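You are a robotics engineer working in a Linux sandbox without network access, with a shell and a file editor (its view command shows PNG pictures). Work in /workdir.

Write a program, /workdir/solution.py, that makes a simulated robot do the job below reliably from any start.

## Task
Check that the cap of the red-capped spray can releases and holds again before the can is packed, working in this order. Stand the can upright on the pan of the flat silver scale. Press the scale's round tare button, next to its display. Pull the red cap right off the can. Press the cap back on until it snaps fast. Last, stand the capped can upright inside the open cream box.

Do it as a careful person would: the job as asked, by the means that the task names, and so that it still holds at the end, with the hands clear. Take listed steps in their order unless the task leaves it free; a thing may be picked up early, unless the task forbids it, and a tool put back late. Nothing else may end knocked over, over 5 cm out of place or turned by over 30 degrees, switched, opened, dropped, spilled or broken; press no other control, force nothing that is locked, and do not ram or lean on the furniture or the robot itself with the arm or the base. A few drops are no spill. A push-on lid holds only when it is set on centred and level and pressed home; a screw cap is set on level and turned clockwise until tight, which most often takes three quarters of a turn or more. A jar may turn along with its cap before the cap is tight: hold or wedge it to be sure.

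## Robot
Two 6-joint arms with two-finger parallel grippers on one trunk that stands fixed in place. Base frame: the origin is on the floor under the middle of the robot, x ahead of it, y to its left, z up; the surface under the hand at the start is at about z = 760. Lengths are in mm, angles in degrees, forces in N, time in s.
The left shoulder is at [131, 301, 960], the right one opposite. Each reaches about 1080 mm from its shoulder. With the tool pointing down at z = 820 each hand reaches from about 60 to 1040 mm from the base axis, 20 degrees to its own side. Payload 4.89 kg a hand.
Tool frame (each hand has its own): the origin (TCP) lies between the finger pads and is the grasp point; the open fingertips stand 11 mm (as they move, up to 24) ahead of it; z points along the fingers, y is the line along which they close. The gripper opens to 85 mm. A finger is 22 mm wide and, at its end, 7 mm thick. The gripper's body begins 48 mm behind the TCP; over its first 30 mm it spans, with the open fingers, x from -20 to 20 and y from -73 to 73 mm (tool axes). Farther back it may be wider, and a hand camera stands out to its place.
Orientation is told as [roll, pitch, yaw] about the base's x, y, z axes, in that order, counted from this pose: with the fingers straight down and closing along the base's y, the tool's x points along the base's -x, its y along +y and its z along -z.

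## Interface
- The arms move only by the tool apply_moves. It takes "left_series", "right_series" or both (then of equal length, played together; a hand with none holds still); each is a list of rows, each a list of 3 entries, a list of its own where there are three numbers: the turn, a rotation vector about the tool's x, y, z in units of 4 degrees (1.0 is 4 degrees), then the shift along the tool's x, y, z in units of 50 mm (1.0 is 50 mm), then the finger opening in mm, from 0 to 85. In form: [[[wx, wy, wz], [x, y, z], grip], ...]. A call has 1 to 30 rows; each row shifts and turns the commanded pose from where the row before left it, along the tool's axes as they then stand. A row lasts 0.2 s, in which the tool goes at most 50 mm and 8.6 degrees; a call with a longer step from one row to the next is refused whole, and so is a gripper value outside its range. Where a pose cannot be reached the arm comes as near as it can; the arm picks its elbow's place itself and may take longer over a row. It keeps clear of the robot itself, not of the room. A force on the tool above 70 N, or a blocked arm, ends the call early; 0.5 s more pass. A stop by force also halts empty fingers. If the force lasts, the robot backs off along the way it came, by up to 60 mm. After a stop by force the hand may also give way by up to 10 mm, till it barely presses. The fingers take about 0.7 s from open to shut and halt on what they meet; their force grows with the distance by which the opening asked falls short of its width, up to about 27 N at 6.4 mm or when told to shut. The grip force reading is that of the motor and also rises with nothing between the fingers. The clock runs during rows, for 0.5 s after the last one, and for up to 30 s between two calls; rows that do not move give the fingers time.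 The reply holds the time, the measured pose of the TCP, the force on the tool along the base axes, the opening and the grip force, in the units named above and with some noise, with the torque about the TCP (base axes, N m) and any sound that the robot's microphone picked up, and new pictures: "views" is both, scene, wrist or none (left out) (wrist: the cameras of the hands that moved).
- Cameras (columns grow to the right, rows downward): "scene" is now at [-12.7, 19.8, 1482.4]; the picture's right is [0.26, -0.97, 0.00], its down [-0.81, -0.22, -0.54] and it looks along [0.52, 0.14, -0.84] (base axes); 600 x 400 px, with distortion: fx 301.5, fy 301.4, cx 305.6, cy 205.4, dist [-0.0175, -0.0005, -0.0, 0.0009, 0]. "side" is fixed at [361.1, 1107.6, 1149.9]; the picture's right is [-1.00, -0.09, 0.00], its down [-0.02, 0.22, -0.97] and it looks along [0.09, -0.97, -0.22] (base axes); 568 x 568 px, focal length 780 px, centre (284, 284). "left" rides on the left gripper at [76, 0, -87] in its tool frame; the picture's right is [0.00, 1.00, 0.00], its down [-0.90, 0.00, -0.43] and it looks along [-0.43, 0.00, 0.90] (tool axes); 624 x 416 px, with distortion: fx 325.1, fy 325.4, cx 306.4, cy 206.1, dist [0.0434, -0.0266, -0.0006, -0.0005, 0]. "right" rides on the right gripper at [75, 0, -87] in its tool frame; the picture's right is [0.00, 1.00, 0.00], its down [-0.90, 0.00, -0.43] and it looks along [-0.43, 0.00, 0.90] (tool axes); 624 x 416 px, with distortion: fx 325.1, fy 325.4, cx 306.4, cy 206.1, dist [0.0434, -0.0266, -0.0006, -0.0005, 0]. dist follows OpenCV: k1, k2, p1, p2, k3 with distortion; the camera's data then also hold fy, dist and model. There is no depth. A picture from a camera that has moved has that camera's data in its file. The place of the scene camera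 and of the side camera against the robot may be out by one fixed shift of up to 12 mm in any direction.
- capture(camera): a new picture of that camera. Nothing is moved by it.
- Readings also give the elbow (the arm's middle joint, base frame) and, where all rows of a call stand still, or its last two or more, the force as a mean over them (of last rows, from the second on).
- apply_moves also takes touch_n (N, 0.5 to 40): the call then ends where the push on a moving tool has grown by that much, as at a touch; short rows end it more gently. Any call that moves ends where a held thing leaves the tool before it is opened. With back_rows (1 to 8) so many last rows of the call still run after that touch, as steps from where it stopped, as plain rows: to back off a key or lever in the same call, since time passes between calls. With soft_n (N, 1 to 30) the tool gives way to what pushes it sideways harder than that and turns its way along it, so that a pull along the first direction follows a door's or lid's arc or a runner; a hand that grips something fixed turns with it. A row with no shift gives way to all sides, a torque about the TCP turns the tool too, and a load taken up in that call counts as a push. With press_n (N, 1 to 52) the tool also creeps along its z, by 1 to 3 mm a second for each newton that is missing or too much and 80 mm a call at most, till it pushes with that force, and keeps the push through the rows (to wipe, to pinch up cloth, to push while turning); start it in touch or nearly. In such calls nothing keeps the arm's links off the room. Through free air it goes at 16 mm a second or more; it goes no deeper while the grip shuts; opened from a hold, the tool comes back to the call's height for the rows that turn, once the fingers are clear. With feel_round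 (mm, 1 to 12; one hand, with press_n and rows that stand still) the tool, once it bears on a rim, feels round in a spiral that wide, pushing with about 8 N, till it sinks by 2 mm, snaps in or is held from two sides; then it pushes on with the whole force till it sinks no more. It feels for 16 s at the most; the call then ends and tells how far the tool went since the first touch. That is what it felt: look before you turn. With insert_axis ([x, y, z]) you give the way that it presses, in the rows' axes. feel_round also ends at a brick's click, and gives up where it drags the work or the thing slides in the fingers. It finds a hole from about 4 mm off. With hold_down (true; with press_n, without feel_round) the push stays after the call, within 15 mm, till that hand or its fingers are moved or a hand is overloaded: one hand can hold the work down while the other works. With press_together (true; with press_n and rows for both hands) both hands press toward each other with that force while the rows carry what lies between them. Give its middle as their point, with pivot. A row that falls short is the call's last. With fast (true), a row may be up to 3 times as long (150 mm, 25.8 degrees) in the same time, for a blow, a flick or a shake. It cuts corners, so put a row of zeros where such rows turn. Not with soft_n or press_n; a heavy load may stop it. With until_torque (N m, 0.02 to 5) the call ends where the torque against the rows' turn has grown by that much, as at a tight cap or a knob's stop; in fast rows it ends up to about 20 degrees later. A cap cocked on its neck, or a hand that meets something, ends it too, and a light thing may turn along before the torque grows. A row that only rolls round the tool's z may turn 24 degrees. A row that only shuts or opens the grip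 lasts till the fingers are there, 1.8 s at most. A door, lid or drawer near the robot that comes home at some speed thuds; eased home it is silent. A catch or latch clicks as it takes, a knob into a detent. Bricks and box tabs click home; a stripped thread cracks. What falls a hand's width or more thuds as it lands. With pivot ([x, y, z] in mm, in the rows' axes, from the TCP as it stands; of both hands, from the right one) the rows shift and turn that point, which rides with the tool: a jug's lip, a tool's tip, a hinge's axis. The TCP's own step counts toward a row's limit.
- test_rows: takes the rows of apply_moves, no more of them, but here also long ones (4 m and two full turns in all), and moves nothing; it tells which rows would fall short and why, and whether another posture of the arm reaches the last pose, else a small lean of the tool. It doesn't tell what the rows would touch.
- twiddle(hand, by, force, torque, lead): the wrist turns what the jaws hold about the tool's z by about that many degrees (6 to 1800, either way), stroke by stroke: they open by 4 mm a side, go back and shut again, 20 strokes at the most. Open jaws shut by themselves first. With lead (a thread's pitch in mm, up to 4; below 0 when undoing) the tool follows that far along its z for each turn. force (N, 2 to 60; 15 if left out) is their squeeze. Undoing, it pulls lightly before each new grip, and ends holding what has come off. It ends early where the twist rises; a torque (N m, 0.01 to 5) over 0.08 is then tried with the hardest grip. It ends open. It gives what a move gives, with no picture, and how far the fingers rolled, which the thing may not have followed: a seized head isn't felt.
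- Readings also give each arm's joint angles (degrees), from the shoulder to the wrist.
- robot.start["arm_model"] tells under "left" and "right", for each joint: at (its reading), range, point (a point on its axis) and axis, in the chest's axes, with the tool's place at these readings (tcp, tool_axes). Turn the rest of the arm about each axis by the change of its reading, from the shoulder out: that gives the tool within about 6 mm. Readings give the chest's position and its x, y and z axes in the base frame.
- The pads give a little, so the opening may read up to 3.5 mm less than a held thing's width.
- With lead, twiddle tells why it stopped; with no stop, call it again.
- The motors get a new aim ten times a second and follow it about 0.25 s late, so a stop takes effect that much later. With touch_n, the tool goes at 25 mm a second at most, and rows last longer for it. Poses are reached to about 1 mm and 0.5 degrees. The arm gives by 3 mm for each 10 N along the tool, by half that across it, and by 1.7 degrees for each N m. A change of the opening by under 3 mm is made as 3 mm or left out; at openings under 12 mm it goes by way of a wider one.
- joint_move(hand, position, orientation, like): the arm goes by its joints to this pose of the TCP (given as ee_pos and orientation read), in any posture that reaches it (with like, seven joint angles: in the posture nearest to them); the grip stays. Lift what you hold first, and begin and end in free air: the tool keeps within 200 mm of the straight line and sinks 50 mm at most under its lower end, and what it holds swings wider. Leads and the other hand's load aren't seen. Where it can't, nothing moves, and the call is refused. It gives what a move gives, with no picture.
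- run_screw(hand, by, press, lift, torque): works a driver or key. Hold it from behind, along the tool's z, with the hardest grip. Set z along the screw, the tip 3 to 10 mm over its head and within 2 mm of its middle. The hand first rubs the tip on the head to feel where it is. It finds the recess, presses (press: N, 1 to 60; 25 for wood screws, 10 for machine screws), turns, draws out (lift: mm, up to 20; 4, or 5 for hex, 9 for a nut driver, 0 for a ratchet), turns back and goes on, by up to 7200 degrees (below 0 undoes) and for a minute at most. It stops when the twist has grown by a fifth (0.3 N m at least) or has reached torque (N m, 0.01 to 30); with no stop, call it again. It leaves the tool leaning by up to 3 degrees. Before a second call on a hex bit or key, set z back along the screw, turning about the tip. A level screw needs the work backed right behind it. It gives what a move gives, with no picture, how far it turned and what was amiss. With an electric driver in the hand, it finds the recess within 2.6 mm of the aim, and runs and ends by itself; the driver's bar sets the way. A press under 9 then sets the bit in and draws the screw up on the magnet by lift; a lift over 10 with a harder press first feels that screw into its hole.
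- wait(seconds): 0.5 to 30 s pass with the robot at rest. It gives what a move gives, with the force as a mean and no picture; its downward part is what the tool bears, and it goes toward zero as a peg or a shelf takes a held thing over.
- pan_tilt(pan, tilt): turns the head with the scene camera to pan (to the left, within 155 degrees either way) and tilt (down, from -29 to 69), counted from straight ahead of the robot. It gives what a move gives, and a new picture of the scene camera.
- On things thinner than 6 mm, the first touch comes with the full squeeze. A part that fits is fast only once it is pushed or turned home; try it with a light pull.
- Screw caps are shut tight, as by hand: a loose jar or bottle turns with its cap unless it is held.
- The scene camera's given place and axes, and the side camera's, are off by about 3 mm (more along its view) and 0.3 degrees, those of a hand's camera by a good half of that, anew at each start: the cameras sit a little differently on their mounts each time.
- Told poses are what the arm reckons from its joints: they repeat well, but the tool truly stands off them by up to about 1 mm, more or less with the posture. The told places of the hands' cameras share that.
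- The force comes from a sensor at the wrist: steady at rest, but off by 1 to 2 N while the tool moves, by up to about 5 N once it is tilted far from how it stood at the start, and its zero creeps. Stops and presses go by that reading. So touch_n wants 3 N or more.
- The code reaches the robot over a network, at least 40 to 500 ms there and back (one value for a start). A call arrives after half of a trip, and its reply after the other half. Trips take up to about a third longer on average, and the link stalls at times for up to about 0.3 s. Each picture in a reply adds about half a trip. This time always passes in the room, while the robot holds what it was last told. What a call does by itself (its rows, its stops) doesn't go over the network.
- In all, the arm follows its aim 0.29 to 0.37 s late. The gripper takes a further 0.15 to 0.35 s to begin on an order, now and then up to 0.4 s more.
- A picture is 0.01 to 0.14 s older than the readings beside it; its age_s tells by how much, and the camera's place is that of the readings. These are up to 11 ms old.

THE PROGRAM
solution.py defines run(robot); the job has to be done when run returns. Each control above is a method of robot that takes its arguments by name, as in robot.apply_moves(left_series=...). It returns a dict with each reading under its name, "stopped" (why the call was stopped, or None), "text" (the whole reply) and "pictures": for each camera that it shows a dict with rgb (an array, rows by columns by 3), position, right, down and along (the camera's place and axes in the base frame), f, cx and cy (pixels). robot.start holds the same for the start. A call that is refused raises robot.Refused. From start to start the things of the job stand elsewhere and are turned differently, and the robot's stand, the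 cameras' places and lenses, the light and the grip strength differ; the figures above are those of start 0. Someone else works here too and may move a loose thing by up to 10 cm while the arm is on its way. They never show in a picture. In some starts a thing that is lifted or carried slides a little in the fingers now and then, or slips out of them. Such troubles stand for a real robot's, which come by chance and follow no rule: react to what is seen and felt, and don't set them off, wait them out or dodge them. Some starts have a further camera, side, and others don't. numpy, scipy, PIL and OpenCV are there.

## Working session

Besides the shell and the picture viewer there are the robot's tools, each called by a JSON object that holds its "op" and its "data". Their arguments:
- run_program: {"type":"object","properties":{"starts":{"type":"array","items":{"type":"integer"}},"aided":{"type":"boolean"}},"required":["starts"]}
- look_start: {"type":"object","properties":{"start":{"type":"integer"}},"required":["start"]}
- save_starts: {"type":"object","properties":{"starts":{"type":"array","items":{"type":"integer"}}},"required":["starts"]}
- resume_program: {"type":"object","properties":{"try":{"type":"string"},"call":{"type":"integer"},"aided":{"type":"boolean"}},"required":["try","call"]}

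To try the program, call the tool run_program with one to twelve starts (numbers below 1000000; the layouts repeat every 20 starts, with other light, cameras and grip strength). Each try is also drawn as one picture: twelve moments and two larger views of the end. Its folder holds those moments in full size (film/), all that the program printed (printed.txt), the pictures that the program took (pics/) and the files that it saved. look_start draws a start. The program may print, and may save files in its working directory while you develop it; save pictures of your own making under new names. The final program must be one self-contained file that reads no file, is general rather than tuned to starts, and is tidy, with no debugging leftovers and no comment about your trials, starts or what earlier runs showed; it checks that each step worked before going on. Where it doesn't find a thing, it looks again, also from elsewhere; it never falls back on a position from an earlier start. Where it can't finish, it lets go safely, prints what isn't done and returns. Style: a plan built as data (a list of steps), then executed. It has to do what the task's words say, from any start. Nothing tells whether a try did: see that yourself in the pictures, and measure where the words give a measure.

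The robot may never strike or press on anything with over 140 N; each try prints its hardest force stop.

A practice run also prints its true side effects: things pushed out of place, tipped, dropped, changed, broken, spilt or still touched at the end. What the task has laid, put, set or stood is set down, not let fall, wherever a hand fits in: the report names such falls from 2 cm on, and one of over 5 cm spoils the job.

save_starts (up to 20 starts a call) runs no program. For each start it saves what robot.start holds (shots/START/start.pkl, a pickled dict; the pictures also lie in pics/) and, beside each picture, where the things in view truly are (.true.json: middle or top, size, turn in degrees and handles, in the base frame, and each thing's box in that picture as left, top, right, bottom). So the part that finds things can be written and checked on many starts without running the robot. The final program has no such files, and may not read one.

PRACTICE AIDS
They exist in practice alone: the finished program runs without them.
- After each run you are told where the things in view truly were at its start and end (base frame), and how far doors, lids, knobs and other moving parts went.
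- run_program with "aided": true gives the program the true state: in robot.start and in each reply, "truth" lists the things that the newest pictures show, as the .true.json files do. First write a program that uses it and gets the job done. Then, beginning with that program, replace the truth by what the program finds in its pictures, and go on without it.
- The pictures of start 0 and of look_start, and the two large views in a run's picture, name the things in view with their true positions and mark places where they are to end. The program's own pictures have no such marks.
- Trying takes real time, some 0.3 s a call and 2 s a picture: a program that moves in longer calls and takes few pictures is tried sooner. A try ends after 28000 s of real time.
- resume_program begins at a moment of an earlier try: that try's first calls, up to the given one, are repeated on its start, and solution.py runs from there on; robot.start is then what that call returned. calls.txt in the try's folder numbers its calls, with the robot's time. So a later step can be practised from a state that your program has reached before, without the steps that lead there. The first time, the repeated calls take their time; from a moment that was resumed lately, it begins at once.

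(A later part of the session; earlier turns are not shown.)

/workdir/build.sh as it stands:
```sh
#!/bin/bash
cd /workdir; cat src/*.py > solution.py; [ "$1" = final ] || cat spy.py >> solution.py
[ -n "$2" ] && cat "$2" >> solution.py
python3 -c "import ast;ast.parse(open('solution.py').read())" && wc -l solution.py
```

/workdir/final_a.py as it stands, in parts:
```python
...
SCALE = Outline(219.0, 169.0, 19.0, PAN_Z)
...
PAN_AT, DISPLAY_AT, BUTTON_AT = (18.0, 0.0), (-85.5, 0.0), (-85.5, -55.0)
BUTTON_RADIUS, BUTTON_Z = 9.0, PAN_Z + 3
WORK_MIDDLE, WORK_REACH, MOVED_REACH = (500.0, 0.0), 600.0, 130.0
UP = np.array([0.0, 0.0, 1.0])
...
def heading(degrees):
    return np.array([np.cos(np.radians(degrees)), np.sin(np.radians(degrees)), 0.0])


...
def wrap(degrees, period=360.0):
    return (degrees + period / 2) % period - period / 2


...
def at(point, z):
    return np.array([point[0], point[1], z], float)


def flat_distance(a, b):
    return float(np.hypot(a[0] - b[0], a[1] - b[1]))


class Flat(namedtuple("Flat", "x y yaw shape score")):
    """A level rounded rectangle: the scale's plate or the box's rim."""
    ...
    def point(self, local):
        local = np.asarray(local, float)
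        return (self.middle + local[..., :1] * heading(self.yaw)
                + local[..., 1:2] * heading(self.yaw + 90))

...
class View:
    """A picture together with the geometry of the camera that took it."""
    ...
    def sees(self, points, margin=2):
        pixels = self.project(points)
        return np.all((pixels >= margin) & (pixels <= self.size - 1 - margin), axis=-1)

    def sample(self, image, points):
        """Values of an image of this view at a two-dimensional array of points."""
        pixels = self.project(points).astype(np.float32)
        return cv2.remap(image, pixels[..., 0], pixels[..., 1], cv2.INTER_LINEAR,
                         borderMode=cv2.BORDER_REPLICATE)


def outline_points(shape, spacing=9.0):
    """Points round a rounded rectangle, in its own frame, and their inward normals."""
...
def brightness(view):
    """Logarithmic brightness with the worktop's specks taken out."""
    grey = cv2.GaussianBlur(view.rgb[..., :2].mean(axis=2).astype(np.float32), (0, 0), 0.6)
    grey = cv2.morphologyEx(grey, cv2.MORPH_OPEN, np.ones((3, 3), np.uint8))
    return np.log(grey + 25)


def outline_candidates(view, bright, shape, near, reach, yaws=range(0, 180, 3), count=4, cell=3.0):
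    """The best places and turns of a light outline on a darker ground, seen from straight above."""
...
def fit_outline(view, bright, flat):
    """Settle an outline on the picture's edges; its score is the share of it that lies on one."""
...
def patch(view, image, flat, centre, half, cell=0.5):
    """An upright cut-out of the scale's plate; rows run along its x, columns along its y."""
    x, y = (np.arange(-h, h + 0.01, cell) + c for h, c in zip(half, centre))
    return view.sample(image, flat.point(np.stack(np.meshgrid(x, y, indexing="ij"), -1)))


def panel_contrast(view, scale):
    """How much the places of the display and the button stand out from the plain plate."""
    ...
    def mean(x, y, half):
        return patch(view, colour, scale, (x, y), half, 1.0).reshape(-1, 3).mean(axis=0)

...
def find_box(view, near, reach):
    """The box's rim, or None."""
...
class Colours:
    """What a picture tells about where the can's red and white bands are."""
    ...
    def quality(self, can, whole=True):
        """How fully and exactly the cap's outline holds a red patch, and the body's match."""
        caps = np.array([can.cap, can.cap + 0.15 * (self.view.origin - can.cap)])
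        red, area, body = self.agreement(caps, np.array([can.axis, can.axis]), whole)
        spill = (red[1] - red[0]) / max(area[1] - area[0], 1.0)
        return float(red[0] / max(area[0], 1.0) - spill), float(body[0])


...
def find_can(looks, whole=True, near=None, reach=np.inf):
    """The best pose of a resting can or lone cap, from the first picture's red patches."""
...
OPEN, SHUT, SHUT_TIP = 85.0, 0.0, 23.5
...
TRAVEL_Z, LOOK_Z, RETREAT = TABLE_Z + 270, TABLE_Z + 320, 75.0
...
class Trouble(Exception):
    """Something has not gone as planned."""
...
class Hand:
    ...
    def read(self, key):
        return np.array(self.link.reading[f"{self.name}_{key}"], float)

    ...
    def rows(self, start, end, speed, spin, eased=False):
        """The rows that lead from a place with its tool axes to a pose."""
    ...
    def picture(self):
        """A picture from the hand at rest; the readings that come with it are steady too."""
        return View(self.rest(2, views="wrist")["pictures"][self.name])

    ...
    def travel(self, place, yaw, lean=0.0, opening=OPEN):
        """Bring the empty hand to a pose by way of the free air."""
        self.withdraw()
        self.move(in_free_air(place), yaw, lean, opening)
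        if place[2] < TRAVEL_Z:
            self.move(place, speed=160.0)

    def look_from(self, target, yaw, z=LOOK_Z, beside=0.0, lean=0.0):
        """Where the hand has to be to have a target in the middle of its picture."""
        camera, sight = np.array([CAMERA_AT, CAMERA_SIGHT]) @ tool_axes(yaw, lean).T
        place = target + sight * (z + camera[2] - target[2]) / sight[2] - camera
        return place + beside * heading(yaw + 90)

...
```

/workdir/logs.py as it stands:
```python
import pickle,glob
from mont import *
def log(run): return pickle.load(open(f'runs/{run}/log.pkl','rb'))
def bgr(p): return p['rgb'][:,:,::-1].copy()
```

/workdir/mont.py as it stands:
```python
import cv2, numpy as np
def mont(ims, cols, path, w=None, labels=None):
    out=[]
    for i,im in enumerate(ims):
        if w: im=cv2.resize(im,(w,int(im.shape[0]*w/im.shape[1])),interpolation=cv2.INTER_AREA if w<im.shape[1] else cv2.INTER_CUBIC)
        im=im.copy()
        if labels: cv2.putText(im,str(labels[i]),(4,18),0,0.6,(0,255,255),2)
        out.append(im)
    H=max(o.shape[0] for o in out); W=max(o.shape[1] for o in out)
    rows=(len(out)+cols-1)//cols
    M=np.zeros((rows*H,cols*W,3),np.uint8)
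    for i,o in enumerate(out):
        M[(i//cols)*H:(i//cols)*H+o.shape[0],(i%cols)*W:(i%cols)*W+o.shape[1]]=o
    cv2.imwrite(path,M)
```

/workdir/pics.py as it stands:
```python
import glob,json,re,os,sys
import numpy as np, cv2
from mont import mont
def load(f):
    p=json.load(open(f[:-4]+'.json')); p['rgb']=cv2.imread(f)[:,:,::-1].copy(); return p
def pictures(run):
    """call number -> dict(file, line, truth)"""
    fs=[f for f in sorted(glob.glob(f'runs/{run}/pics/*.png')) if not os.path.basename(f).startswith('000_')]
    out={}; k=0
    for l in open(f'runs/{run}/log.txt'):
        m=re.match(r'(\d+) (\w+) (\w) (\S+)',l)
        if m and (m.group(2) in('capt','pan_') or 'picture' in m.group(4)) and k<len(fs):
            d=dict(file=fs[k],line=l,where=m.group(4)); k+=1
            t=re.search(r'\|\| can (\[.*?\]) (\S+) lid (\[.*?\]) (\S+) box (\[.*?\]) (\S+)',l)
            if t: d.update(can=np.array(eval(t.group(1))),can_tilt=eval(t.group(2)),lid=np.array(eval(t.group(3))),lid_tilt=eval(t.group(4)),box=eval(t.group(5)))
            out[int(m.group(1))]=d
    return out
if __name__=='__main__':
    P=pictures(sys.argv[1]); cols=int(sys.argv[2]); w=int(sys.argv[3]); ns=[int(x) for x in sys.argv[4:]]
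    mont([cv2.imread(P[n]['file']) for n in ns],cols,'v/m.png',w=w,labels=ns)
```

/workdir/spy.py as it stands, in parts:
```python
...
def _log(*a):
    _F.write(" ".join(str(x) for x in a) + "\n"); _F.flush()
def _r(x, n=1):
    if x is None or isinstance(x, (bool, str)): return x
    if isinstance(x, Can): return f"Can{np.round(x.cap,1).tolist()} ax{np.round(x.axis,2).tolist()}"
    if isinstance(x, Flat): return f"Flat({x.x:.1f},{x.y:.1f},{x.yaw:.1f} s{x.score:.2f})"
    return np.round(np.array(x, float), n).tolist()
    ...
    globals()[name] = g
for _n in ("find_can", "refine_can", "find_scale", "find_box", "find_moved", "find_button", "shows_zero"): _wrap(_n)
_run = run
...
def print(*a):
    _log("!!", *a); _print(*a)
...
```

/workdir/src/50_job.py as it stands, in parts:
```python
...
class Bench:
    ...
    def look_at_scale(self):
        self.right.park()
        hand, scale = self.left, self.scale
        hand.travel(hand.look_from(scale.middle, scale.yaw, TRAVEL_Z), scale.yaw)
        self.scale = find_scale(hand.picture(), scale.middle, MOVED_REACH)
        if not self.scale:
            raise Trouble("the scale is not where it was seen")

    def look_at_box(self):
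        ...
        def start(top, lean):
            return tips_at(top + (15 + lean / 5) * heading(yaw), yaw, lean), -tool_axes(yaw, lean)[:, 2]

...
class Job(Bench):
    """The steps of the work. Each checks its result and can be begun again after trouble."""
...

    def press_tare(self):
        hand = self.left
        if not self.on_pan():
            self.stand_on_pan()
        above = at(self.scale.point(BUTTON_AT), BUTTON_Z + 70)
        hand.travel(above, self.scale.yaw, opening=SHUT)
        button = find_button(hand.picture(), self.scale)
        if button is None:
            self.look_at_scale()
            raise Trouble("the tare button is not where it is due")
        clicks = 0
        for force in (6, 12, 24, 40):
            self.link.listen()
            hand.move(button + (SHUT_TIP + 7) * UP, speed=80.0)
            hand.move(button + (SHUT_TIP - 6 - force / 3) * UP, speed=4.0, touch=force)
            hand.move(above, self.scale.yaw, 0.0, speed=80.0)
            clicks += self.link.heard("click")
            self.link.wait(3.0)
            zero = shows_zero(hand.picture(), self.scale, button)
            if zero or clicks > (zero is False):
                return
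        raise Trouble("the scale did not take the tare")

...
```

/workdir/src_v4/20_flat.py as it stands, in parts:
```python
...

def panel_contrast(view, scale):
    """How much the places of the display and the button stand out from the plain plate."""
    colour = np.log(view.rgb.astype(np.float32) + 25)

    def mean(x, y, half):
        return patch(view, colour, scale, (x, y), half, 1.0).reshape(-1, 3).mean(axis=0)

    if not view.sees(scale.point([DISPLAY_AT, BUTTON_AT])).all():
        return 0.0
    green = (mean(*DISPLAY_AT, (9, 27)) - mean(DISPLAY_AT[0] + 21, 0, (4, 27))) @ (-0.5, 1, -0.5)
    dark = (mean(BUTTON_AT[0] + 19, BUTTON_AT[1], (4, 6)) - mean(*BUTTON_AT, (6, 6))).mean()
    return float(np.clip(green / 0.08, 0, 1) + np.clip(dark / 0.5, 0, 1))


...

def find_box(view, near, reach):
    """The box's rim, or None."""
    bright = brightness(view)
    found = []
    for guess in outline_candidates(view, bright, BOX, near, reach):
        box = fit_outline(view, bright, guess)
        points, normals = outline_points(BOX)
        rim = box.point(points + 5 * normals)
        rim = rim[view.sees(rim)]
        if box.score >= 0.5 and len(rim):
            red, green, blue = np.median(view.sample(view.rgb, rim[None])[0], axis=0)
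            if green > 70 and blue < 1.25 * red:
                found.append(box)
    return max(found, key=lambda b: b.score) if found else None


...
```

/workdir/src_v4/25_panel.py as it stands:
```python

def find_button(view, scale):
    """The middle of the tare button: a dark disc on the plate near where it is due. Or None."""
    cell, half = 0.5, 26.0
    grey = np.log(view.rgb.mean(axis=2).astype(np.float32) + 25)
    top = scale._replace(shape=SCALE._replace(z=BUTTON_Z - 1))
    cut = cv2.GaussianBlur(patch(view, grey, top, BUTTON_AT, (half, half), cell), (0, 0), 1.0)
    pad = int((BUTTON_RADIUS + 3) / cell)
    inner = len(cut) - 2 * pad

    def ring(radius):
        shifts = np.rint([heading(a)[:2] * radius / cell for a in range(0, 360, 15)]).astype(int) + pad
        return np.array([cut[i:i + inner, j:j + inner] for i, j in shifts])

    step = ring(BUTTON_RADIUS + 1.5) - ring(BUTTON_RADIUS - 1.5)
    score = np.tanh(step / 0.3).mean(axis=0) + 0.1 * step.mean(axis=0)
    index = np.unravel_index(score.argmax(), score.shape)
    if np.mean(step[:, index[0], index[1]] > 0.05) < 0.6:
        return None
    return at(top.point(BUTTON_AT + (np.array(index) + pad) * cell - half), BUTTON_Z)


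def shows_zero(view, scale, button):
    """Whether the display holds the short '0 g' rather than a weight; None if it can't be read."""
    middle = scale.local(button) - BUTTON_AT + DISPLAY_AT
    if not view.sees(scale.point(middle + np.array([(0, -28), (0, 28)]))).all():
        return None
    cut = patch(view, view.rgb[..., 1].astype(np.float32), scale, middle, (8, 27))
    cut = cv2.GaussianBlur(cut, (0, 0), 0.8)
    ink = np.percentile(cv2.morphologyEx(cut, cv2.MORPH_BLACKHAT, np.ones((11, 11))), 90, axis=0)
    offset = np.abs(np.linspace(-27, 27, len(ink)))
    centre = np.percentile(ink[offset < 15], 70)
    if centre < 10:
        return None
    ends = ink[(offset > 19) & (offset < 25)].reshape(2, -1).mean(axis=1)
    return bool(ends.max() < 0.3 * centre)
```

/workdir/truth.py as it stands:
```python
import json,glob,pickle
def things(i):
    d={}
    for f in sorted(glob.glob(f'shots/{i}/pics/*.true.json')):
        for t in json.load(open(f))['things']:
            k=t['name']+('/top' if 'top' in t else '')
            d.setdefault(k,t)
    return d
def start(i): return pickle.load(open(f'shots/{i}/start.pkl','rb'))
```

View /workdir/v/m.png

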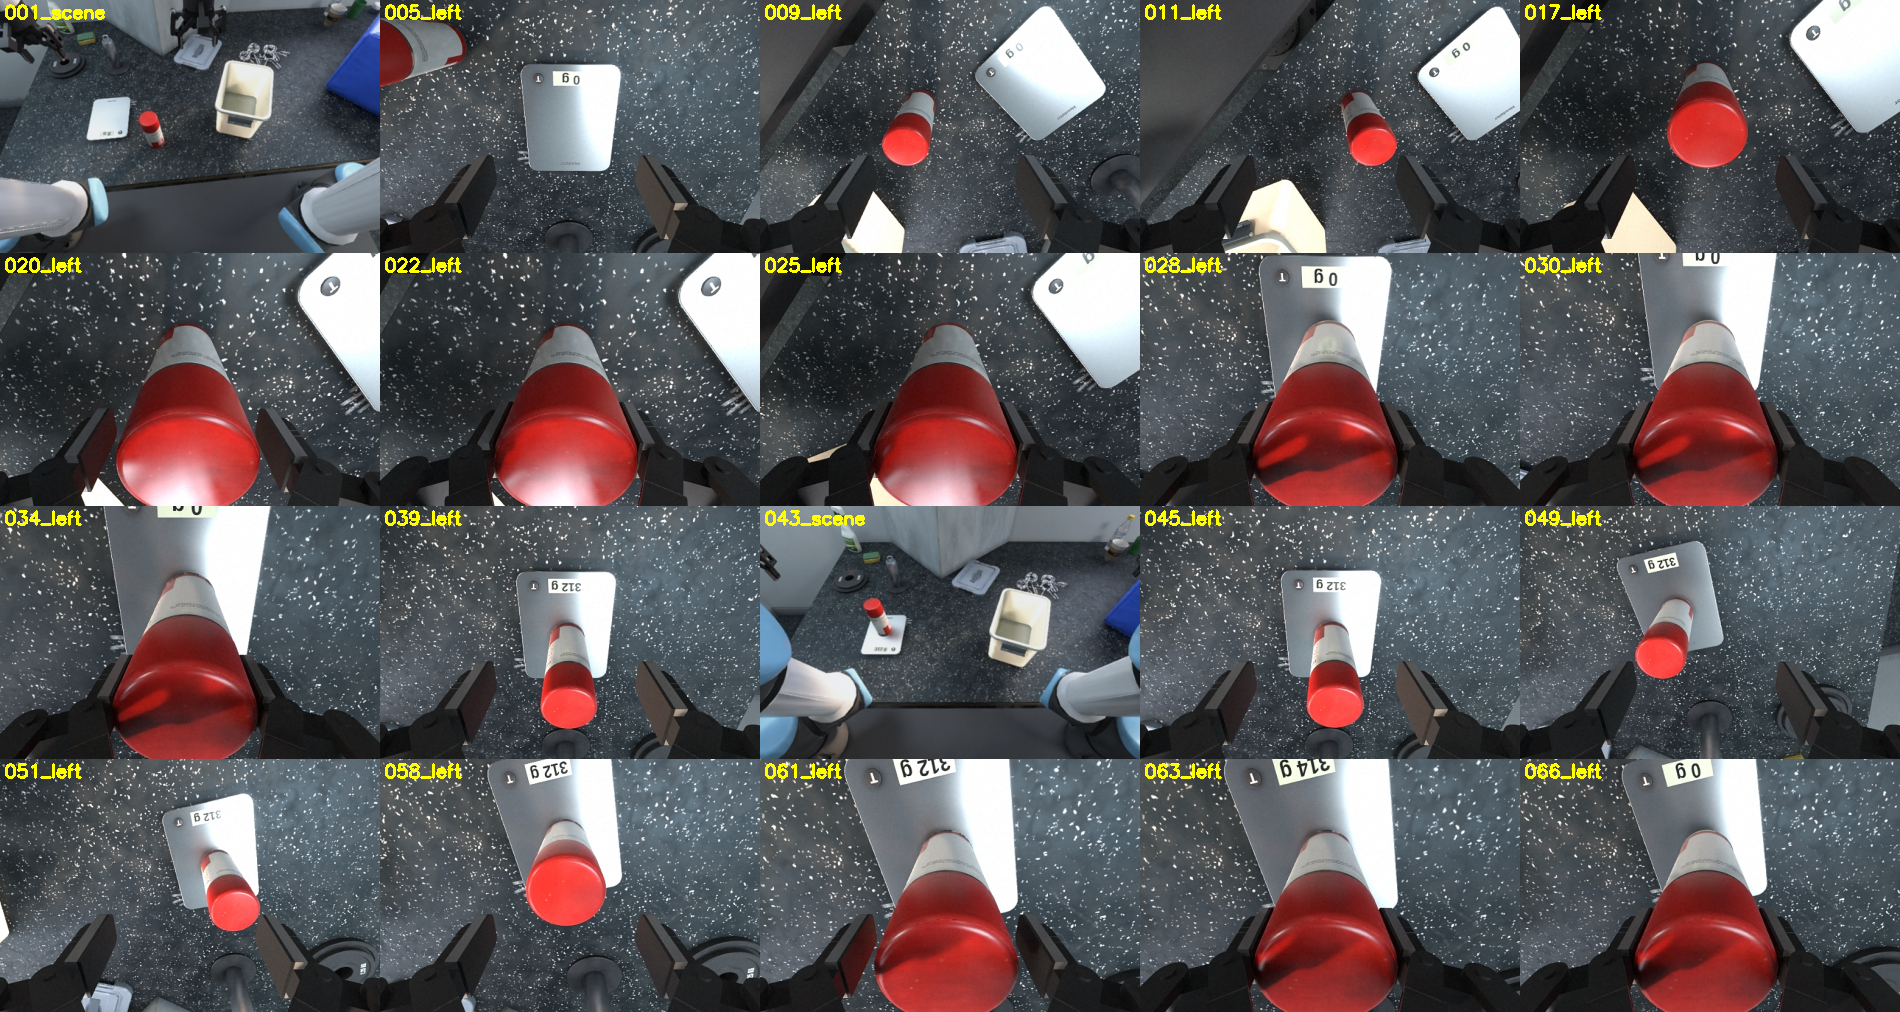

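```bash
cd /workdir && cat dev.py | head -30; cat > t_ds.py <<'E'
# every saved picture in which the scale's outline fits at its true place
import glob,re,pickle,sys
from dev import *
from pics import load
truth={i:things(i)['kitchen scale']['centre'] for i in range(20)}
out=[]
files=[f for r in ('024','031','032','030','026','027') for f in sorted(glob.glob(f'runs/{r}_*/pics/*.png'))]+sorted(glob.glob('shots/*/pics/*.png'))
for f in files:
    n=int(re.search(r'(?:start|shots/)(\d+)',f).group(1)); t=truth[n%20]
    if 'side' in f: continue
    v=View(load(f)); s=Flat(t[0],t[1],0.0,SCALE,0)
    if v.sees(s.point(outline_points(SCALE)[0])).mean()<0.7: continue
    b=brightness(v)
    s=fit_outline(v,b,outline_candidates(v,b,SCALE,t,24,yaws=[0],count=1)[0])
    if s.score>=0.55 and flat_distance(s.middle,t)<(16 if 'scene' in f else 6): out.append((f,tuple(s[:3]),s.score,t))
pickle.dump(out,open('x/scales.pkl','wb')); print(len(files),len(out),sum('scene' in o[0] for o in out))
E
timeout 570 python3 t_ds.py
```

```text
import glob,sys
import numpy as np, cv2
from scipy.spatial.transform import Rotation
from scipy.optimize import least_squares, minimize
from logs import *
from truth import *
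np.set_printoptions(precision=1,suppress=True,linewidth=160)
for f in sorted(glob.glob('/workdir/src/*.py')): exec(compile(open(f).read(),f,'exec'))
def draw_can(v,c,im=None,col=(0,255,0),k=1):
    im=v.rgb[:,:,::-1].copy() if im is None else im
    e=np.linalg.svd(c.axis[None])[2][1:]; a=np.linspace(0,2*np.pi,40)
    for h in (0,130,CAP_TOP):
        p=v.project(c.along(h)+CAN_RADIUS*(np.cos(a)[:,None]*e[0]+np.sin(a)[:,None]*e[1]))
        cv2.polylines(im,[np.rint(((p+0.5)*k-0.5)*8).astype(np.int32)],False,col,1,cv2.LINE_AA,3)
    return im
def crop_can(v,cs,half=70,k=3,extra=None):
    im=cv2.resize(v.rgb[:,:,::-1] if extra is None else extra,None,fx=k,fy=k,interpolation=cv2.INTER_CUBIC)
    for c,col in zip(cs,((0,255,0),(255,128,0))):
        if c is not None: draw_can(v,c,im,col,k)
    u=(v.project(cs[0].along(120))*k).astype(int); h=half*k
    im=cv2.copyMakeBorder(im,h,h,h,h,0); u=np.clip(u,0,v.size*k)
    return im[u[1]:u[1]+2*h,u[0]:u[0]+2*h]Traceback (most recent call last):
  File "/workdir/t_ds.py", line 5, in <module>
    truth={i:things(i)['kitchen scale']['centre'] for i in range(20)}
             ~~~~~~~~~^^^^^^^^^^^^^^^^^
KeyError: 'kitchen scale'
```

```bash
cd /workdir && cat truth.py | head -20; python3 -c "
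from dev import *
for i in (0,3,5): print({k:v for k,v in things(i).items() if 'scale' in k})"
```

```text
import json,glob,pickle
def things(i):
    d={}
    for f in sorted(glob.glob(f'shots/{i}/pics/*.true.json')):
        for t in json.load(open(f))['things']:
            k=t['name']+('/top' if 'top' in t else '')
            d.setdefault(k,t)
    return d
def start(i): return pickle.load(open(f'shots/{i}/start.pkl','rb'))
{'kitchen scale pan/top': {'name': 'kitchen scale pan', 'top': [518.0, 320.0, 778.0], 'size': [146.0, 140.0], 'yaw': -90.0}, 'kitchen scale tare button': {'name': 'kitchen scale tare button', 'centre': [414.0, 265.0, 779.0], 'handles': [[414.0, 265.0, 781.0]], 'moves': 'slides', 'axis': [0.0, 0.0, -1.0], 'now': -0.0, 'shut_open': [0.0, 2.0]}}
{'kitchen scale pan/top': {'name': 'kitchen scale pan', 'top': [518.0, 320.0, 778.0], 'size': [146.0, 140.0], 'yaw': -90.0}, 'kitchen scale tare button': {'name': 'kitchen scale tare button', 'centre': [414.0, 265.0, 779.0], 'handles': [[414.0, 265.0, 781.0]], 'moves': 'slides', 'axis': [0.0, 0.0, -1.0], 'now': -0.0, 'shut_open': [0.0, 2.0], 'box': [180, 61, 195, 76]}, 'kitchen scale': {'name': 'kitchen scale', 'centre': [500.0, 320.0, 769.0], 'size': [170.0, 220.0, 18.0], 'yaw': -90.0, 'tilt': 0, 'foot_top_z': [760.0, 778.0], 'box': [164, 47, 296, 203]}}
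{'kitchen scale pan/top': {'name': 'kitchen scale pan', 'top': [568.0, 270.0, 778.0], 'size': [146.0, 140.0], 'yaw': -90.0}, 'kitchen scale tare button': {'name': 'kitchen scale tare button', 'centre': [464.0, 215.0, 779.0], 'handles': [[464.0, 215.0, 781.0]], 'moves': 'slides', 'axis': [0.0, 0.0, -1.0], 'now': -0.0, 'shut_open': [0.0, 2.0]}, 'kitchen scale': {'name': 'kitchen scale', 'centre': [550.0, 270.0, 769.0], 'size': [170.0, 220.0, 18.0], 'yaw': -90.0, 'tilt': 0, 'foot_top_z': [760.0, 778.0], 'box': [78, -10, 253, 156]}}
```

```bash
cd /workdir && sed -i "s|truth={i:things(i)\['kitchen scale'\]\['centre'\] for i in range(20)}|truth={i:np.array(things(i)['kitchen scale pan/top']['top'])-(18,0,0) for i in range(20)}|" t_ds.py && timeout 570 python3 t_ds.py
```

```text
2313 955 121
```

```bash
cd /workdir && cat > t_ds2.py <<'E'
import pickle,random
from dev import *
from pics import load
from mont import mont
D=pickle.load(open('x/scales.pkl','rb')); random.seed(1)
pick=[d for d in D if 'start43' in d[0]][:6]+random.sample(D,42)
ims=[]
for f,p,sc,t in pick:
    v=View(load(f)); s=Flat(*p,SCALE,sc)
    ims.append(patch(v,v.rgb,s,(-80,-10),(30,70),0.5)[:,:,::-1].copy())
mont(ims,6,'v/m.png',w=281,labels=[f.split('/')[1][-7:]+f[-9:-4] for f,*_ in pick])
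# mean picture of the panel in close views
acc=[]
for f,p,sc,t in D[::4]:
    if 'scene' in f or sc<0.9: continue
    v=View(load(f)); g=np.log(v.rgb.astype(np.float32).mean(2)+25); c=patch(v,g,Flat(*p,SCALE,sc),(-80,-10),(30,70),0.5)
    acc.append(np.tanh(np.hypot(*np.gradient(cv2.GaussianBlur(c,(0,0),1)))/0.02))
m=np.mean(acc,0); print(len(acc))
print('rows',[(-110+i*0.5,round(float(x),2)) for i,x in enumerate(m[:,110:210].mean(1)) if 0<i<120 and x>=m[:,110:210].mean(1)[i-1] and x>=m[:,110:210].mean(1)[i+1] and x>0.2])
c=m[35:65].mean(0); print('cols',[(-80+i*0.5,round(float(x),2)) for i,x in enumerate(c) if 0<i<280 and x>=c[i-1] and x>=c[i+1] and x>0.3])
E
python3 t_ds2.py
```

```text
28
rows [(-109.0, 1.0), (-103.5, 0.23), (-98.0, 0.72), (-87.5, 0.62), (-85.0, 0.61), (-81.5, 0.62), (-74.0, 0.72)]
cols [(-63.0, 0.86), (-60.5, 0.75), (-55.5, 0.95), (-54.5, 0.96), (-53.0, 0.95), (-50.5, 0.9), (-47.5, 0.91), (-29.5, 0.79), (-14.5, 0.85), (-9.5, 0.87), (-6.5, 0.91), (-4.0, 0.89), (6.0, 0.88), (8.0, 0.91), (12.0, 0.92), (14.5, 0.85), (30.0, 0.71)]
```

View /workdir/v/m.png

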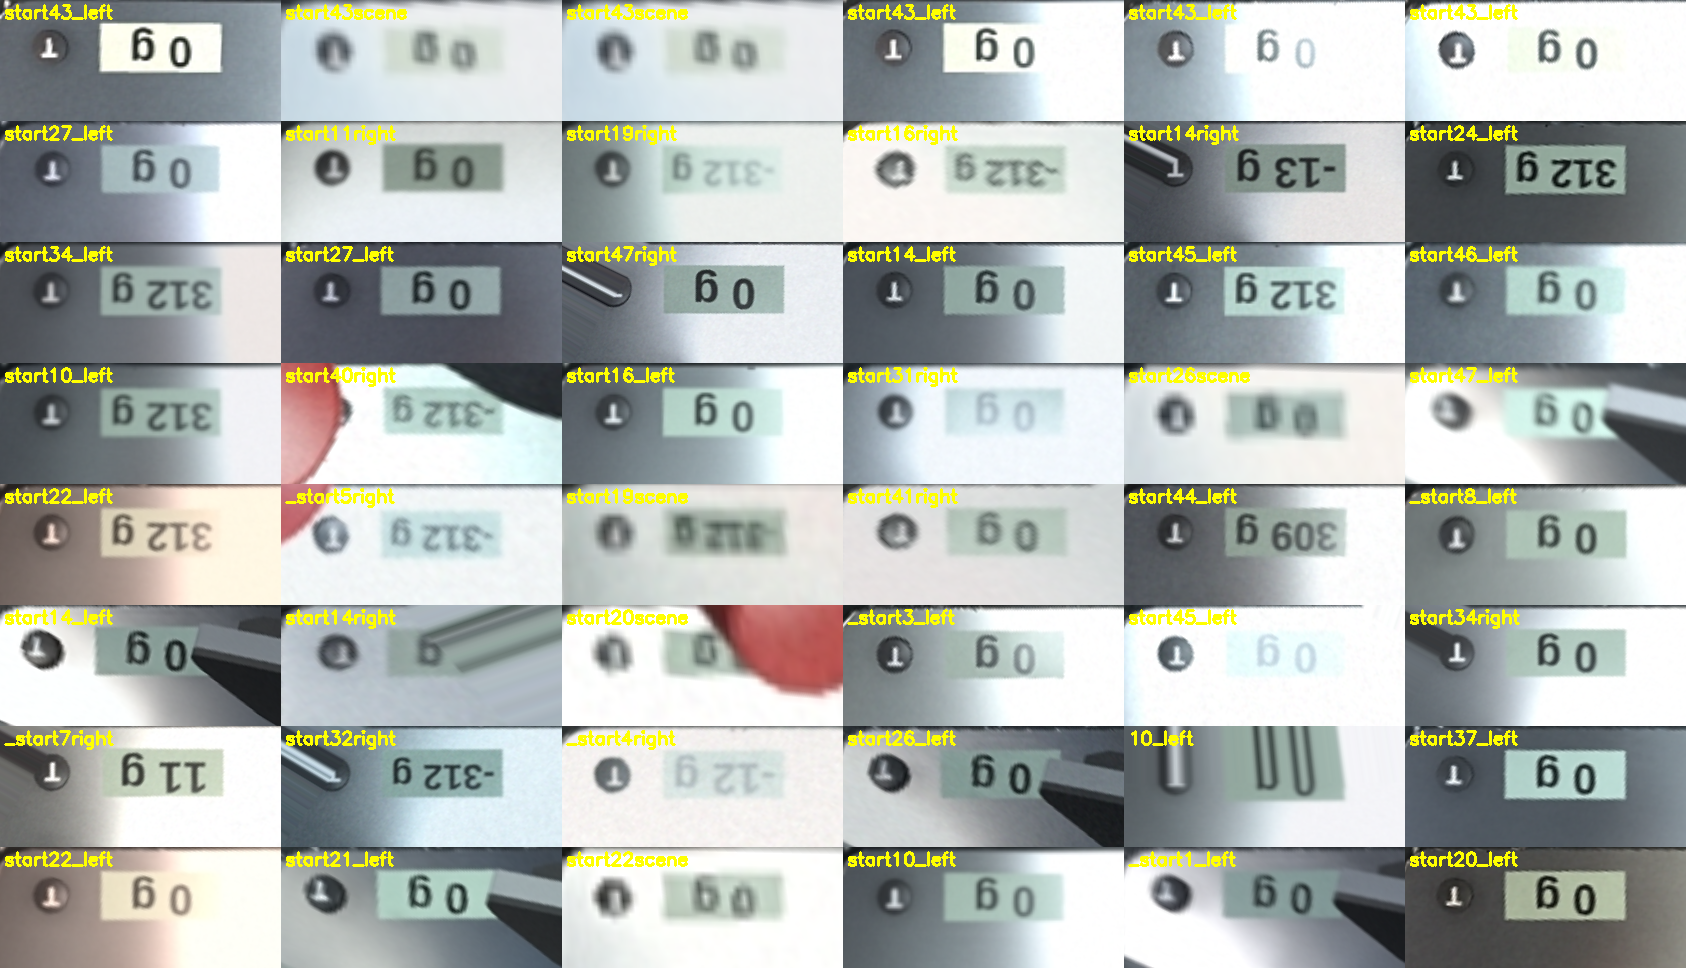

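```bash
cd /workdir && cat > t_ds3.py <<'E'
import pickle,random,os
from dev import *
from pics import load
from multiprocessing import Pool
D=pickle.load(open('x/scales.pkl','rb'))
def ringness(view,scale,half=15.0,rin=6.5,rout=11.5,q=20):
    cell=0.5
    if not view.sees(scale.point(BUTTON_AT),8): return -1.0
    grey=np.log(view.rgb.mean(axis=2).astype(np.float32)+25)
    top=scale._replace(shape=SCALE._replace(z=BUTTON_Z-1))
    cut=cv2.GaussianBlur(patch(view,grey,top,BUTTON_AT,(half,half),cell),(0,0),1.0)
    pad=int(12/cell); inner=len(cut)-2*pad
    def ring(r):
        sh=np.rint([heading(a)[:2]*r/cell for a in range(0,360,15)]).astype(int)+pad
        return np.array([cut[i:i+inner,j:j+inner] for i,j in sh])
    return float(np.percentile(ring(rout)-ring(rin),q,axis=0).max())
def one(d):
    f,p,sc,t=d; v=View(load(f)); b=brightness(v); rows=[]
    for g in outline_candidates(v,b,SCALE,t,MOVED_REACH):
        fl=fit_outline(v,b,g)
        if fl.score<0.55: continue
        for s in (fl,fl._replace(yaw=fl.yaw-180)):
            ok=flat_distance(s.middle,p)<5 and abs(wrap(s.yaw-p[2]))<5
            rows.append((ok,s.score,panel_contrast(v,s),[ringness(v,s,q=q) for q in (10,25)]+[ringness(v,s,rin=7.5,rout=10.5,q=25)],tuple(s[:3])))
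    s=Flat(*p,SCALE,0)
    return f,bool(v.sees(s.point(outline_points(SCALE)[0]),5).all()),rows
if __name__=='__main__':
    with Pool(2) as P: R=P.map(one,D)
    pickle.dump(R,open('x/scales_feat.pkl','wb'))
    for k in range(3):
        T=np.array([r[3][k] for f,a,rows in R if a for r in rows if r[0]]); F=np.array([r[3][k] for f,a,rows in R if a for r in rows if not r[0]])
        print(k,len(T),'true',np.percentile(T,[1,3,5,10,25,50]).round(2).tolist(),len(F),'false',np.percentile(F,[50,90,97,99,99.7,100]).round(2).tolist())
E
OMP_NUM_THREADS=1 timeout 570 python3 t_ds3.py
```

```text
0 732 true [-0.05, -0.0, 0.01, 0.05, 0.1, 0.27] 1720 false [-0.01, 0.0, 0.03, 0.05, 0.05, 0.06]
1 732 true [0.01, 0.04, 0.09, 0.12, 0.17, 0.39] 1720 false [-0.0, 0.04, 0.08, 0.09, 0.11, 0.12]
2 732 true [0.01, 0.05, 0.11, 0.14, 0.18, 0.31] 1720 false [-0.0, 0.02, 0.05, 0.06, 0.06, 0.08]
```

```bash
cd /workdir && cp -r src src_v5 && python3 - <<'E'
def sub(p,a,b):
    s=open(p).read(); assert s.count(a)==1,(p,a); open(p,'w').write(s.replace(a,b))
p='src/20_flat.py'; s=open(p).read()
a=s.index('def panel_contrast'); b=s.index('def find_box')
s=s[:a]+'''def find_button(view, scale, reach):
    """The middle of the tare button: a dark disc within reach of where it is due. Or None."""
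    cell, half = 0.5, BUTTON_RADIUS + 3 + reach
    top = scale._replace(shape=SCALE._replace(z=BUTTON_Z - 1))
    if not view.sees(top.point(BUTTON_AT), 8):
        return None
    grey = np.log(view.rgb.mean(axis=2).astype(np.float32) + 25)
    cut = cv2.GaussianBlur(patch(view, grey, top, BUTTON_AT, (half, half), cell), (0, 0), 1.0)
    pad = int((BUTTON_RADIUS + 3) / cell)
    inner = len(cut) - 2 * pad

    def ring(radius):
        shifts = np.rint([heading(a)[:2] * radius / cell for a in range(0, 360, 15)]).astype(int) + pad
        return np.array([cut[i:i + inner, j:j + inner] for i, j in shifts])

    step = ring(BUTTON_RADIUS + 1.5) - ring(BUTTON_RADIUS - 1.5)
    closed = np.percentile(step, 25, axis=0) > 0.085
    if not closed.any():
        return None
    score = closed * (np.tanh(step / 0.3) + 0.1 * step).mean(axis=0)
    index = np.unravel_index(score.argmax(), score.shape)
    return at(top.point(BUTTON_AT + (np.array(index) + pad) * cell - half), BUTTON_Z)


def find_scale(view, near, reach):
    """The scale, with its x pointing away from the end that has the button, or None."""
    bright = brightness(view)
    fits = [fit_outline(view, bright, guess) for guess in outline_candidates(view, bright, SCALE, near, reach)]
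    for flat in sorted(fits, key=lambda fit: -fit.score):
        for scale in (flat, flat._replace(yaw=flat.yaw - 180)):
            if scale.score >= 0.55 and find_button(view, scale, 3.0) is not None:
                return scale
    return None


'''+s[b:]
s=s.replace('''    fits = [fit_outline(view, bright, guess) for guess in outline_candidates(view, bright, SCALE, near, reach)]
''','''    guesses = outline_candidates(view, bright, SCALE, near, reach)
    fits = (fit_outline(view, bright, guess) for guess in guesses)
''')
open(p,'w').write(s)
p='src/25_panel.py'; s=open(p).read()
s=s[:s.index('def find_button')]+s[s.index('def shows_zero'):]
open(p,'w').write(s)
sub('src/50_job.py','''        hand.travel(hand.look_from(scale.middle, scale.yaw, TRAVEL_Z), scale.yaw)
        self.scale = find_scale(hand.picture(), scale.middle, MOVED_REACH)
        if not self.scale:
            raise Trouble("the scale is not where it was seen")
''','''        for beside in (0, 80, -80):
            hand.travel(hand.look_from(scale.middle, scale.yaw, TRAVEL_Z, beside), scale.yaw)
            self.scale = find_scale(hand.picture(), scale.middle, MOVED_REACH)
            if self.scale:
                return
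        raise Trouble("the scale is not where it was seen")
''')
sub('src/50_job.py','''        above = at(self.scale.point(BUTTON_AT), BUTTON_Z + 70)
        hand.travel(above, self.scale.yaw, opening=SHUT)
        button = find_button(hand.picture(), self.scale)
        if button is None:
            self.look_at_scale()
            raise Trouble("the tare button is not where it is due")
        clicks = 0
''','''        button, above = self.hover_over_button(hand), hand.aim
        clicks = 0
''')
sub('src/50_job.py','''    def press_tare(self):
''','''    def hover_over_button(self, hand):
        """Bring the shut fingers over the button; give its place, as seen from there or from higher up."""
        for _ in range(2):
            due = at(self.scale.point(BUTTON_AT), BUTTON_Z)
            hand.travel(due + 70 * UP, self.scale.yaw, opening=SHUT)
            button = find_button(hand.picture(), self.scale, 14.0)
            if button is not None:
                return button
            self.look_at_scale()
            if flat_distance(self.scale.point(BUTTON_AT), due) < 4:
                hand.travel(due + 70 * UP, self.scale.yaw, opening=SHUT)
                return due
        raise Trouble("the tare button is not where it is due")

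    def press_tare(self):
''')
E
cat > t_ds4.py <<'E'
import pickle,glob,re
from dev import *
from pics import load,pictures
from multiprocessing import Pool
D=pickle.load(open('x/scales.pkl','rb'))
def one(d):
    f,p,sc,t=d; v=View(load(f)); s=find_scale(v,t,MOVED_REACH)
    r='none' if s is None else 'ok' if flat_distance(s.middle,p)<6 and abs(wrap(s.yaw-p[2]))<5 else 'WRONG'
    # the look that look_at_scale takes: straight down, camera about 160 mm before the middle
    look='left' in f and abs(v.origin[2]-1117)<8 and abs(v.origin[1]-t[1])<30 and abs(v.origin[0]-t[0]+161)<30
    return f,r,'scene' if 'scene' in f else 'look' if look else 'other',s and np.round(s[:3]).tolist()
if __name__=='__main__':
    with Pool(2) as P: R=P.map(one,D)
    import collections; print(sorted(collections.Counter((k,r) for f,r,k,s in R).items()))
    for x in R:
        if x[1]=='WRONG' or x[1]=='none' and x[2]!='other': print(x)
    out=[]
    for d in sorted(glob.glob('runs/024_*')+glob.glob('runs/03[01]_*')):
        L=open(d+'/log.txt').read(); m=re.search(r'(\d+) appl l press_tare>picture.*\n += find_button +(\[.*?\])',L)
        if not m: continue
        sc=re.findall(r'find_scale +Flat\((.*?) s',L[:m.start()])[-1]; v=View(load(pictures(d[5:])[int(m.group(1))]['file']))
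        b=find_button(v,Flat(*eval(sc),SCALE,1),14.0); out.append(None if b is None else round(flat_distance(b,eval(m.group(2))),1))
    print('close button vs before',out)
E
OMP_NUM_THREADS=1 timeout 570 python3 t_ds4.py
```

```text
[(('look', 'ok'), 101), (('other', 'none'), 173), (('other', 'ok'), 560), (('scene', 'none'), 3), (('scene', 'ok'), 118)]
('runs/027_start16/pics/000_scene.png', 'none', 'scene', None)
('runs/027_start16/pics/001_scene.png', 'none', 'scene', None)
('shots/16/pics/000_scene.png', 'none', 'scene', None)
close button vs before [0.1, 0.1, 0.1, 0.4, 0.0, 0.0, 0.1, 0.0, 0.0, 0.0, 0.1, 0.0, 0.4, 0.0, 0.5, 0.1, 0.1, 0.0, 0.0, 0.0, 0.1, 0.1, 0.0, 0.0]
```

{"op": "save_starts", "data": {"starts": [1000,1001,1002,1003,1004,1005,1006,1007,1008,1009,1010,1011,1012,1013,1014,1015,1016,1017,1018,1019]}}

```text
shots/1000: start.pkl, pics/000_scene.true.json, pics/000_right.true.json, pics/000_left.true.json, pics/000_side.true.json
shots/1001: start.pkl, pics/000_scene.true.json, pics/000_right.true.json, pics/000_left.true.json, pics/000_side.true.json
shots/1002: start.pkl, pics/000_scene.true.json, pics/000_right.true.json, pics/000_left.true.json, pics/000_side.true.json
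shots/1003: start.pkl, pics/000_scene.true.json, pics/000_right.true.json, pics/000_left.true.json, pics/000_side.true.json
shots/1004: start.pkl, pics/000_scene.true.json, pics/000_right.true.json, pics/000_left.true.json, pics/000_side.true.json
shots/1005: start.pkl, pics/000_scene.true.json, pics/000_right.true.json, pics/000_left.true.json, pics/000_side.true.json
shots/1006: start.pkl, pics/000_scene.true.json, pics/000_right.true.json, pics/000_left.true.json, pics/000_side.true.json
shots/1007: start.pkl, pics/000_scene.true.json, pics/000_right.true.json, pics/000_left.true.json, pics/000_side.true.json
shots/1008: start.pkl, pics/000_scene.true.json, pics/000_right.true.json, pics/000_left.true.json, pics/000_side.true.json
shots/1009: start.pkl, pics/000_scene.true.json, pics/000_right.true.json, pics/000_left.true.json, pics/000_side.true.json
shots/1010: start.pkl, pics/000_scene.true.json, pics/000_right.true.json, pics/000_left.true.json, pics/000_side.true.json
shots/1011: start.pkl, pics/000_scene.true.json, pics/000_right.true.json, pics/000_left.true.json, pics/000_side.true.json
shots/1012: start.pkl, pics/000_scene.true.json, pics/000_right.true.json, pics/000_left.true.json, pics/000_side.true.json
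shots/1013: start.pkl, pics/000_scene.true.json, pics/000_right.true.json, pics/000_left.true.json, pics/000_side.true.json
shots/1014: start.pkl, pics/000_scene.true.json, pics/000_right.true.json, pics/000_left.true.json, pics/000_side.true.json
shots/1015: start.pkl, pics/000_scene.true.json, pics/000_right.true.json, pics/000_left.true.json, pics/000_side.true.json
shots/1016: start.pkl, pics/000_scene.true.json, pics/000_right.true.json, pics/000_left.true.json, pics/000_side.true.json
shots/1017: start.pkl, pics/000_scene.true.json, pics/000_right.true.json, pics/000_left.true.json, pics/000_side.true.json
shots/1018: start.pkl, pics/000_scene.true.json, pics/000_right.true.json, pics/000_left.true.json, pics/000_side.true.json
shots/1019: start.pkl, pics/000_scene.true.json, pics/000_right.true.json, pics/000_left.true.json, pics/000_side.true.json
```

```bash
cd /workdir && cat > t_sv.py <<'E'
import sys
from dev import *
from multiprocessing import Pool
def one(i):
    s=start(i); T={**things(i%20),**things(i)}; v=View(s['pictures']['scene'])
    sc=find_scale(v,WORK_MIDDLE,WORK_REACH); b=find_box(v,WORK_MIDDLE,WORK_REACH); L=Colours(v); c=find_can([L])
    ts=np.array(T['kitchen scale pan/top']['top'])-(18,0,0); tb=T['A-marked box/top']; tc=T['penetrating oil can']['centre']
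    return '%d scale %s | box %s | can %s'%(i, sc and '%2.0f %3.0f s%.2f'%(flat_distance(sc.middle,ts),wrap(sc.yaw),sc.score),
      b and '%2.0f %3.0f s%.2f'%(flat_distance(b.middle,tb['top']),wrap(b.yaw-tb['yaw'],180),b.score), c and '%2.0f t%.0f q%.2f'%(flat_distance(c.cap,tc),c.tilt,L.quality(c)[0]))
if __name__=='__main__':
    with Pool(2) as P: print('\n'.join(P.map(one,range(int(sys.argv[1]),int(sys.argv[2])))))
E
OMP_NUM_THREADS=1 python3 t_sv.py 1000 1020; python3 -c "
from mont import mont; import cv2
mont([cv2.imread(f'shots/{i}/pics/000_scene.png') for i in (16,1016)],2,'v/m.png',w=600,labels=[16,1016])"
```

```text
1000 scale 13  -0 s0.86 | box 15   1 s0.96 | can 17 t1 q0.88
1001 scale  6   0 s1.00 | box 10   1 s0.94 | can  5 t1 q0.90
1002 scale  7   0 s1.00 | box 10   1 s0.75 | can  5 t1 q0.88
1003 scale 13  -0 s1.00 | box 15   0 s0.99 | can 16 t2 q0.89
1004 scale  4   0 s1.00 | box  3   0 s0.99 | can 10 t1 q0.90
1005 scale  7  -0 s1.00 | box  9  -0 s0.99 | can 14 t1 q0.86
1006 scale 11   0 s1.00 | box 20   1 s0.99 | can 12 t1 q0.89
1007 scale  4  -0 s1.00 | box  6  -0 s0.98 | can 13 t0 q0.86
1008 scale 13   0 s1.00 | box 16   1 s0.87 | can 14 t1 q0.89
1009 scale 14   0 s1.00 | box 17   0 s0.94 | can 13 t2 q0.85
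1010 scale 14   0 s1.00 | box 21  -0 s0.97 | can 15 t2 q0.89
1011 scale  5  -0 s1.00 | box  7   0 s0.98 | can  7 t1 q0.85
1012 scale  7   0 s1.00 | box  9  -0 s0.97 | can  9 t1 q0.89
1013 scale  7  -0 s1.00 | box 17   0 s0.94 | can  9 t1 q0.88
1014 scale  7  -0 s1.00 | box  8   0 s0.93 | can  7 t1 q0.88
1015 scale  9   0 s1.00 | box 13   1 s0.71 | can 11 t1 q0.86
1016 scale None | box  6   0 s0.98 | can  2 t1 q0.89
1017 scale  6  -0 s1.00 | box  1  -0 s0.90 | can  8 t1 q0.87
1018 scale  5   0 s1.00 | box  7   0 s0.94 | can  4 t1 q0.88
1019 scale 11   0 s1.00 | box 11   0 s0.92 | can  9 t2 q0.89
```

View /workdir/v/m.png

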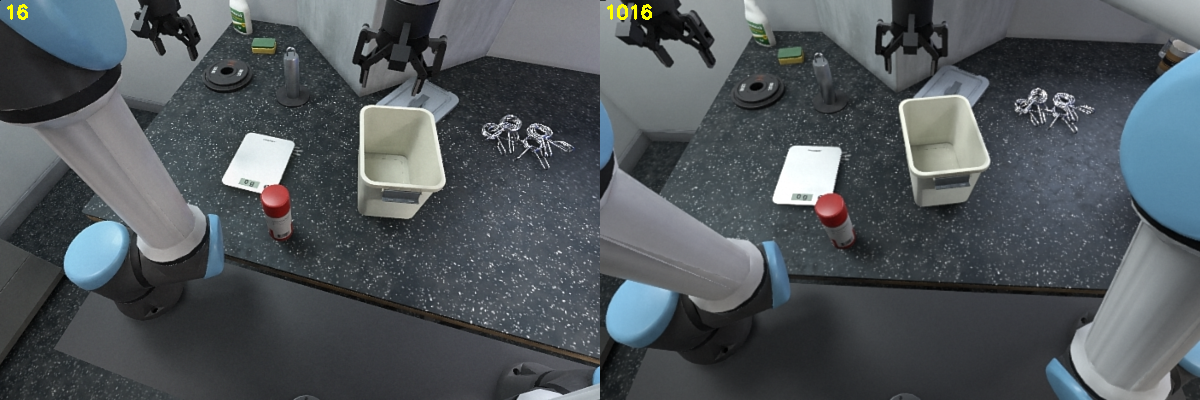

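```bash
cd /workdir && sed -i 's/"find_moved", "find_button", "shows_zero"/"find_moved", "shows_zero"/' spy.py && cat >> spy.py <<'E'
_hob = Job.hover_over_button
def _hob2(self, hand):
    b = _hob(self, hand); _log("     = find_button ", _r(b)); return b
Job.hover_over_button = _hob2
E
./build.sh dev
```

```text
1599 solution.py
```

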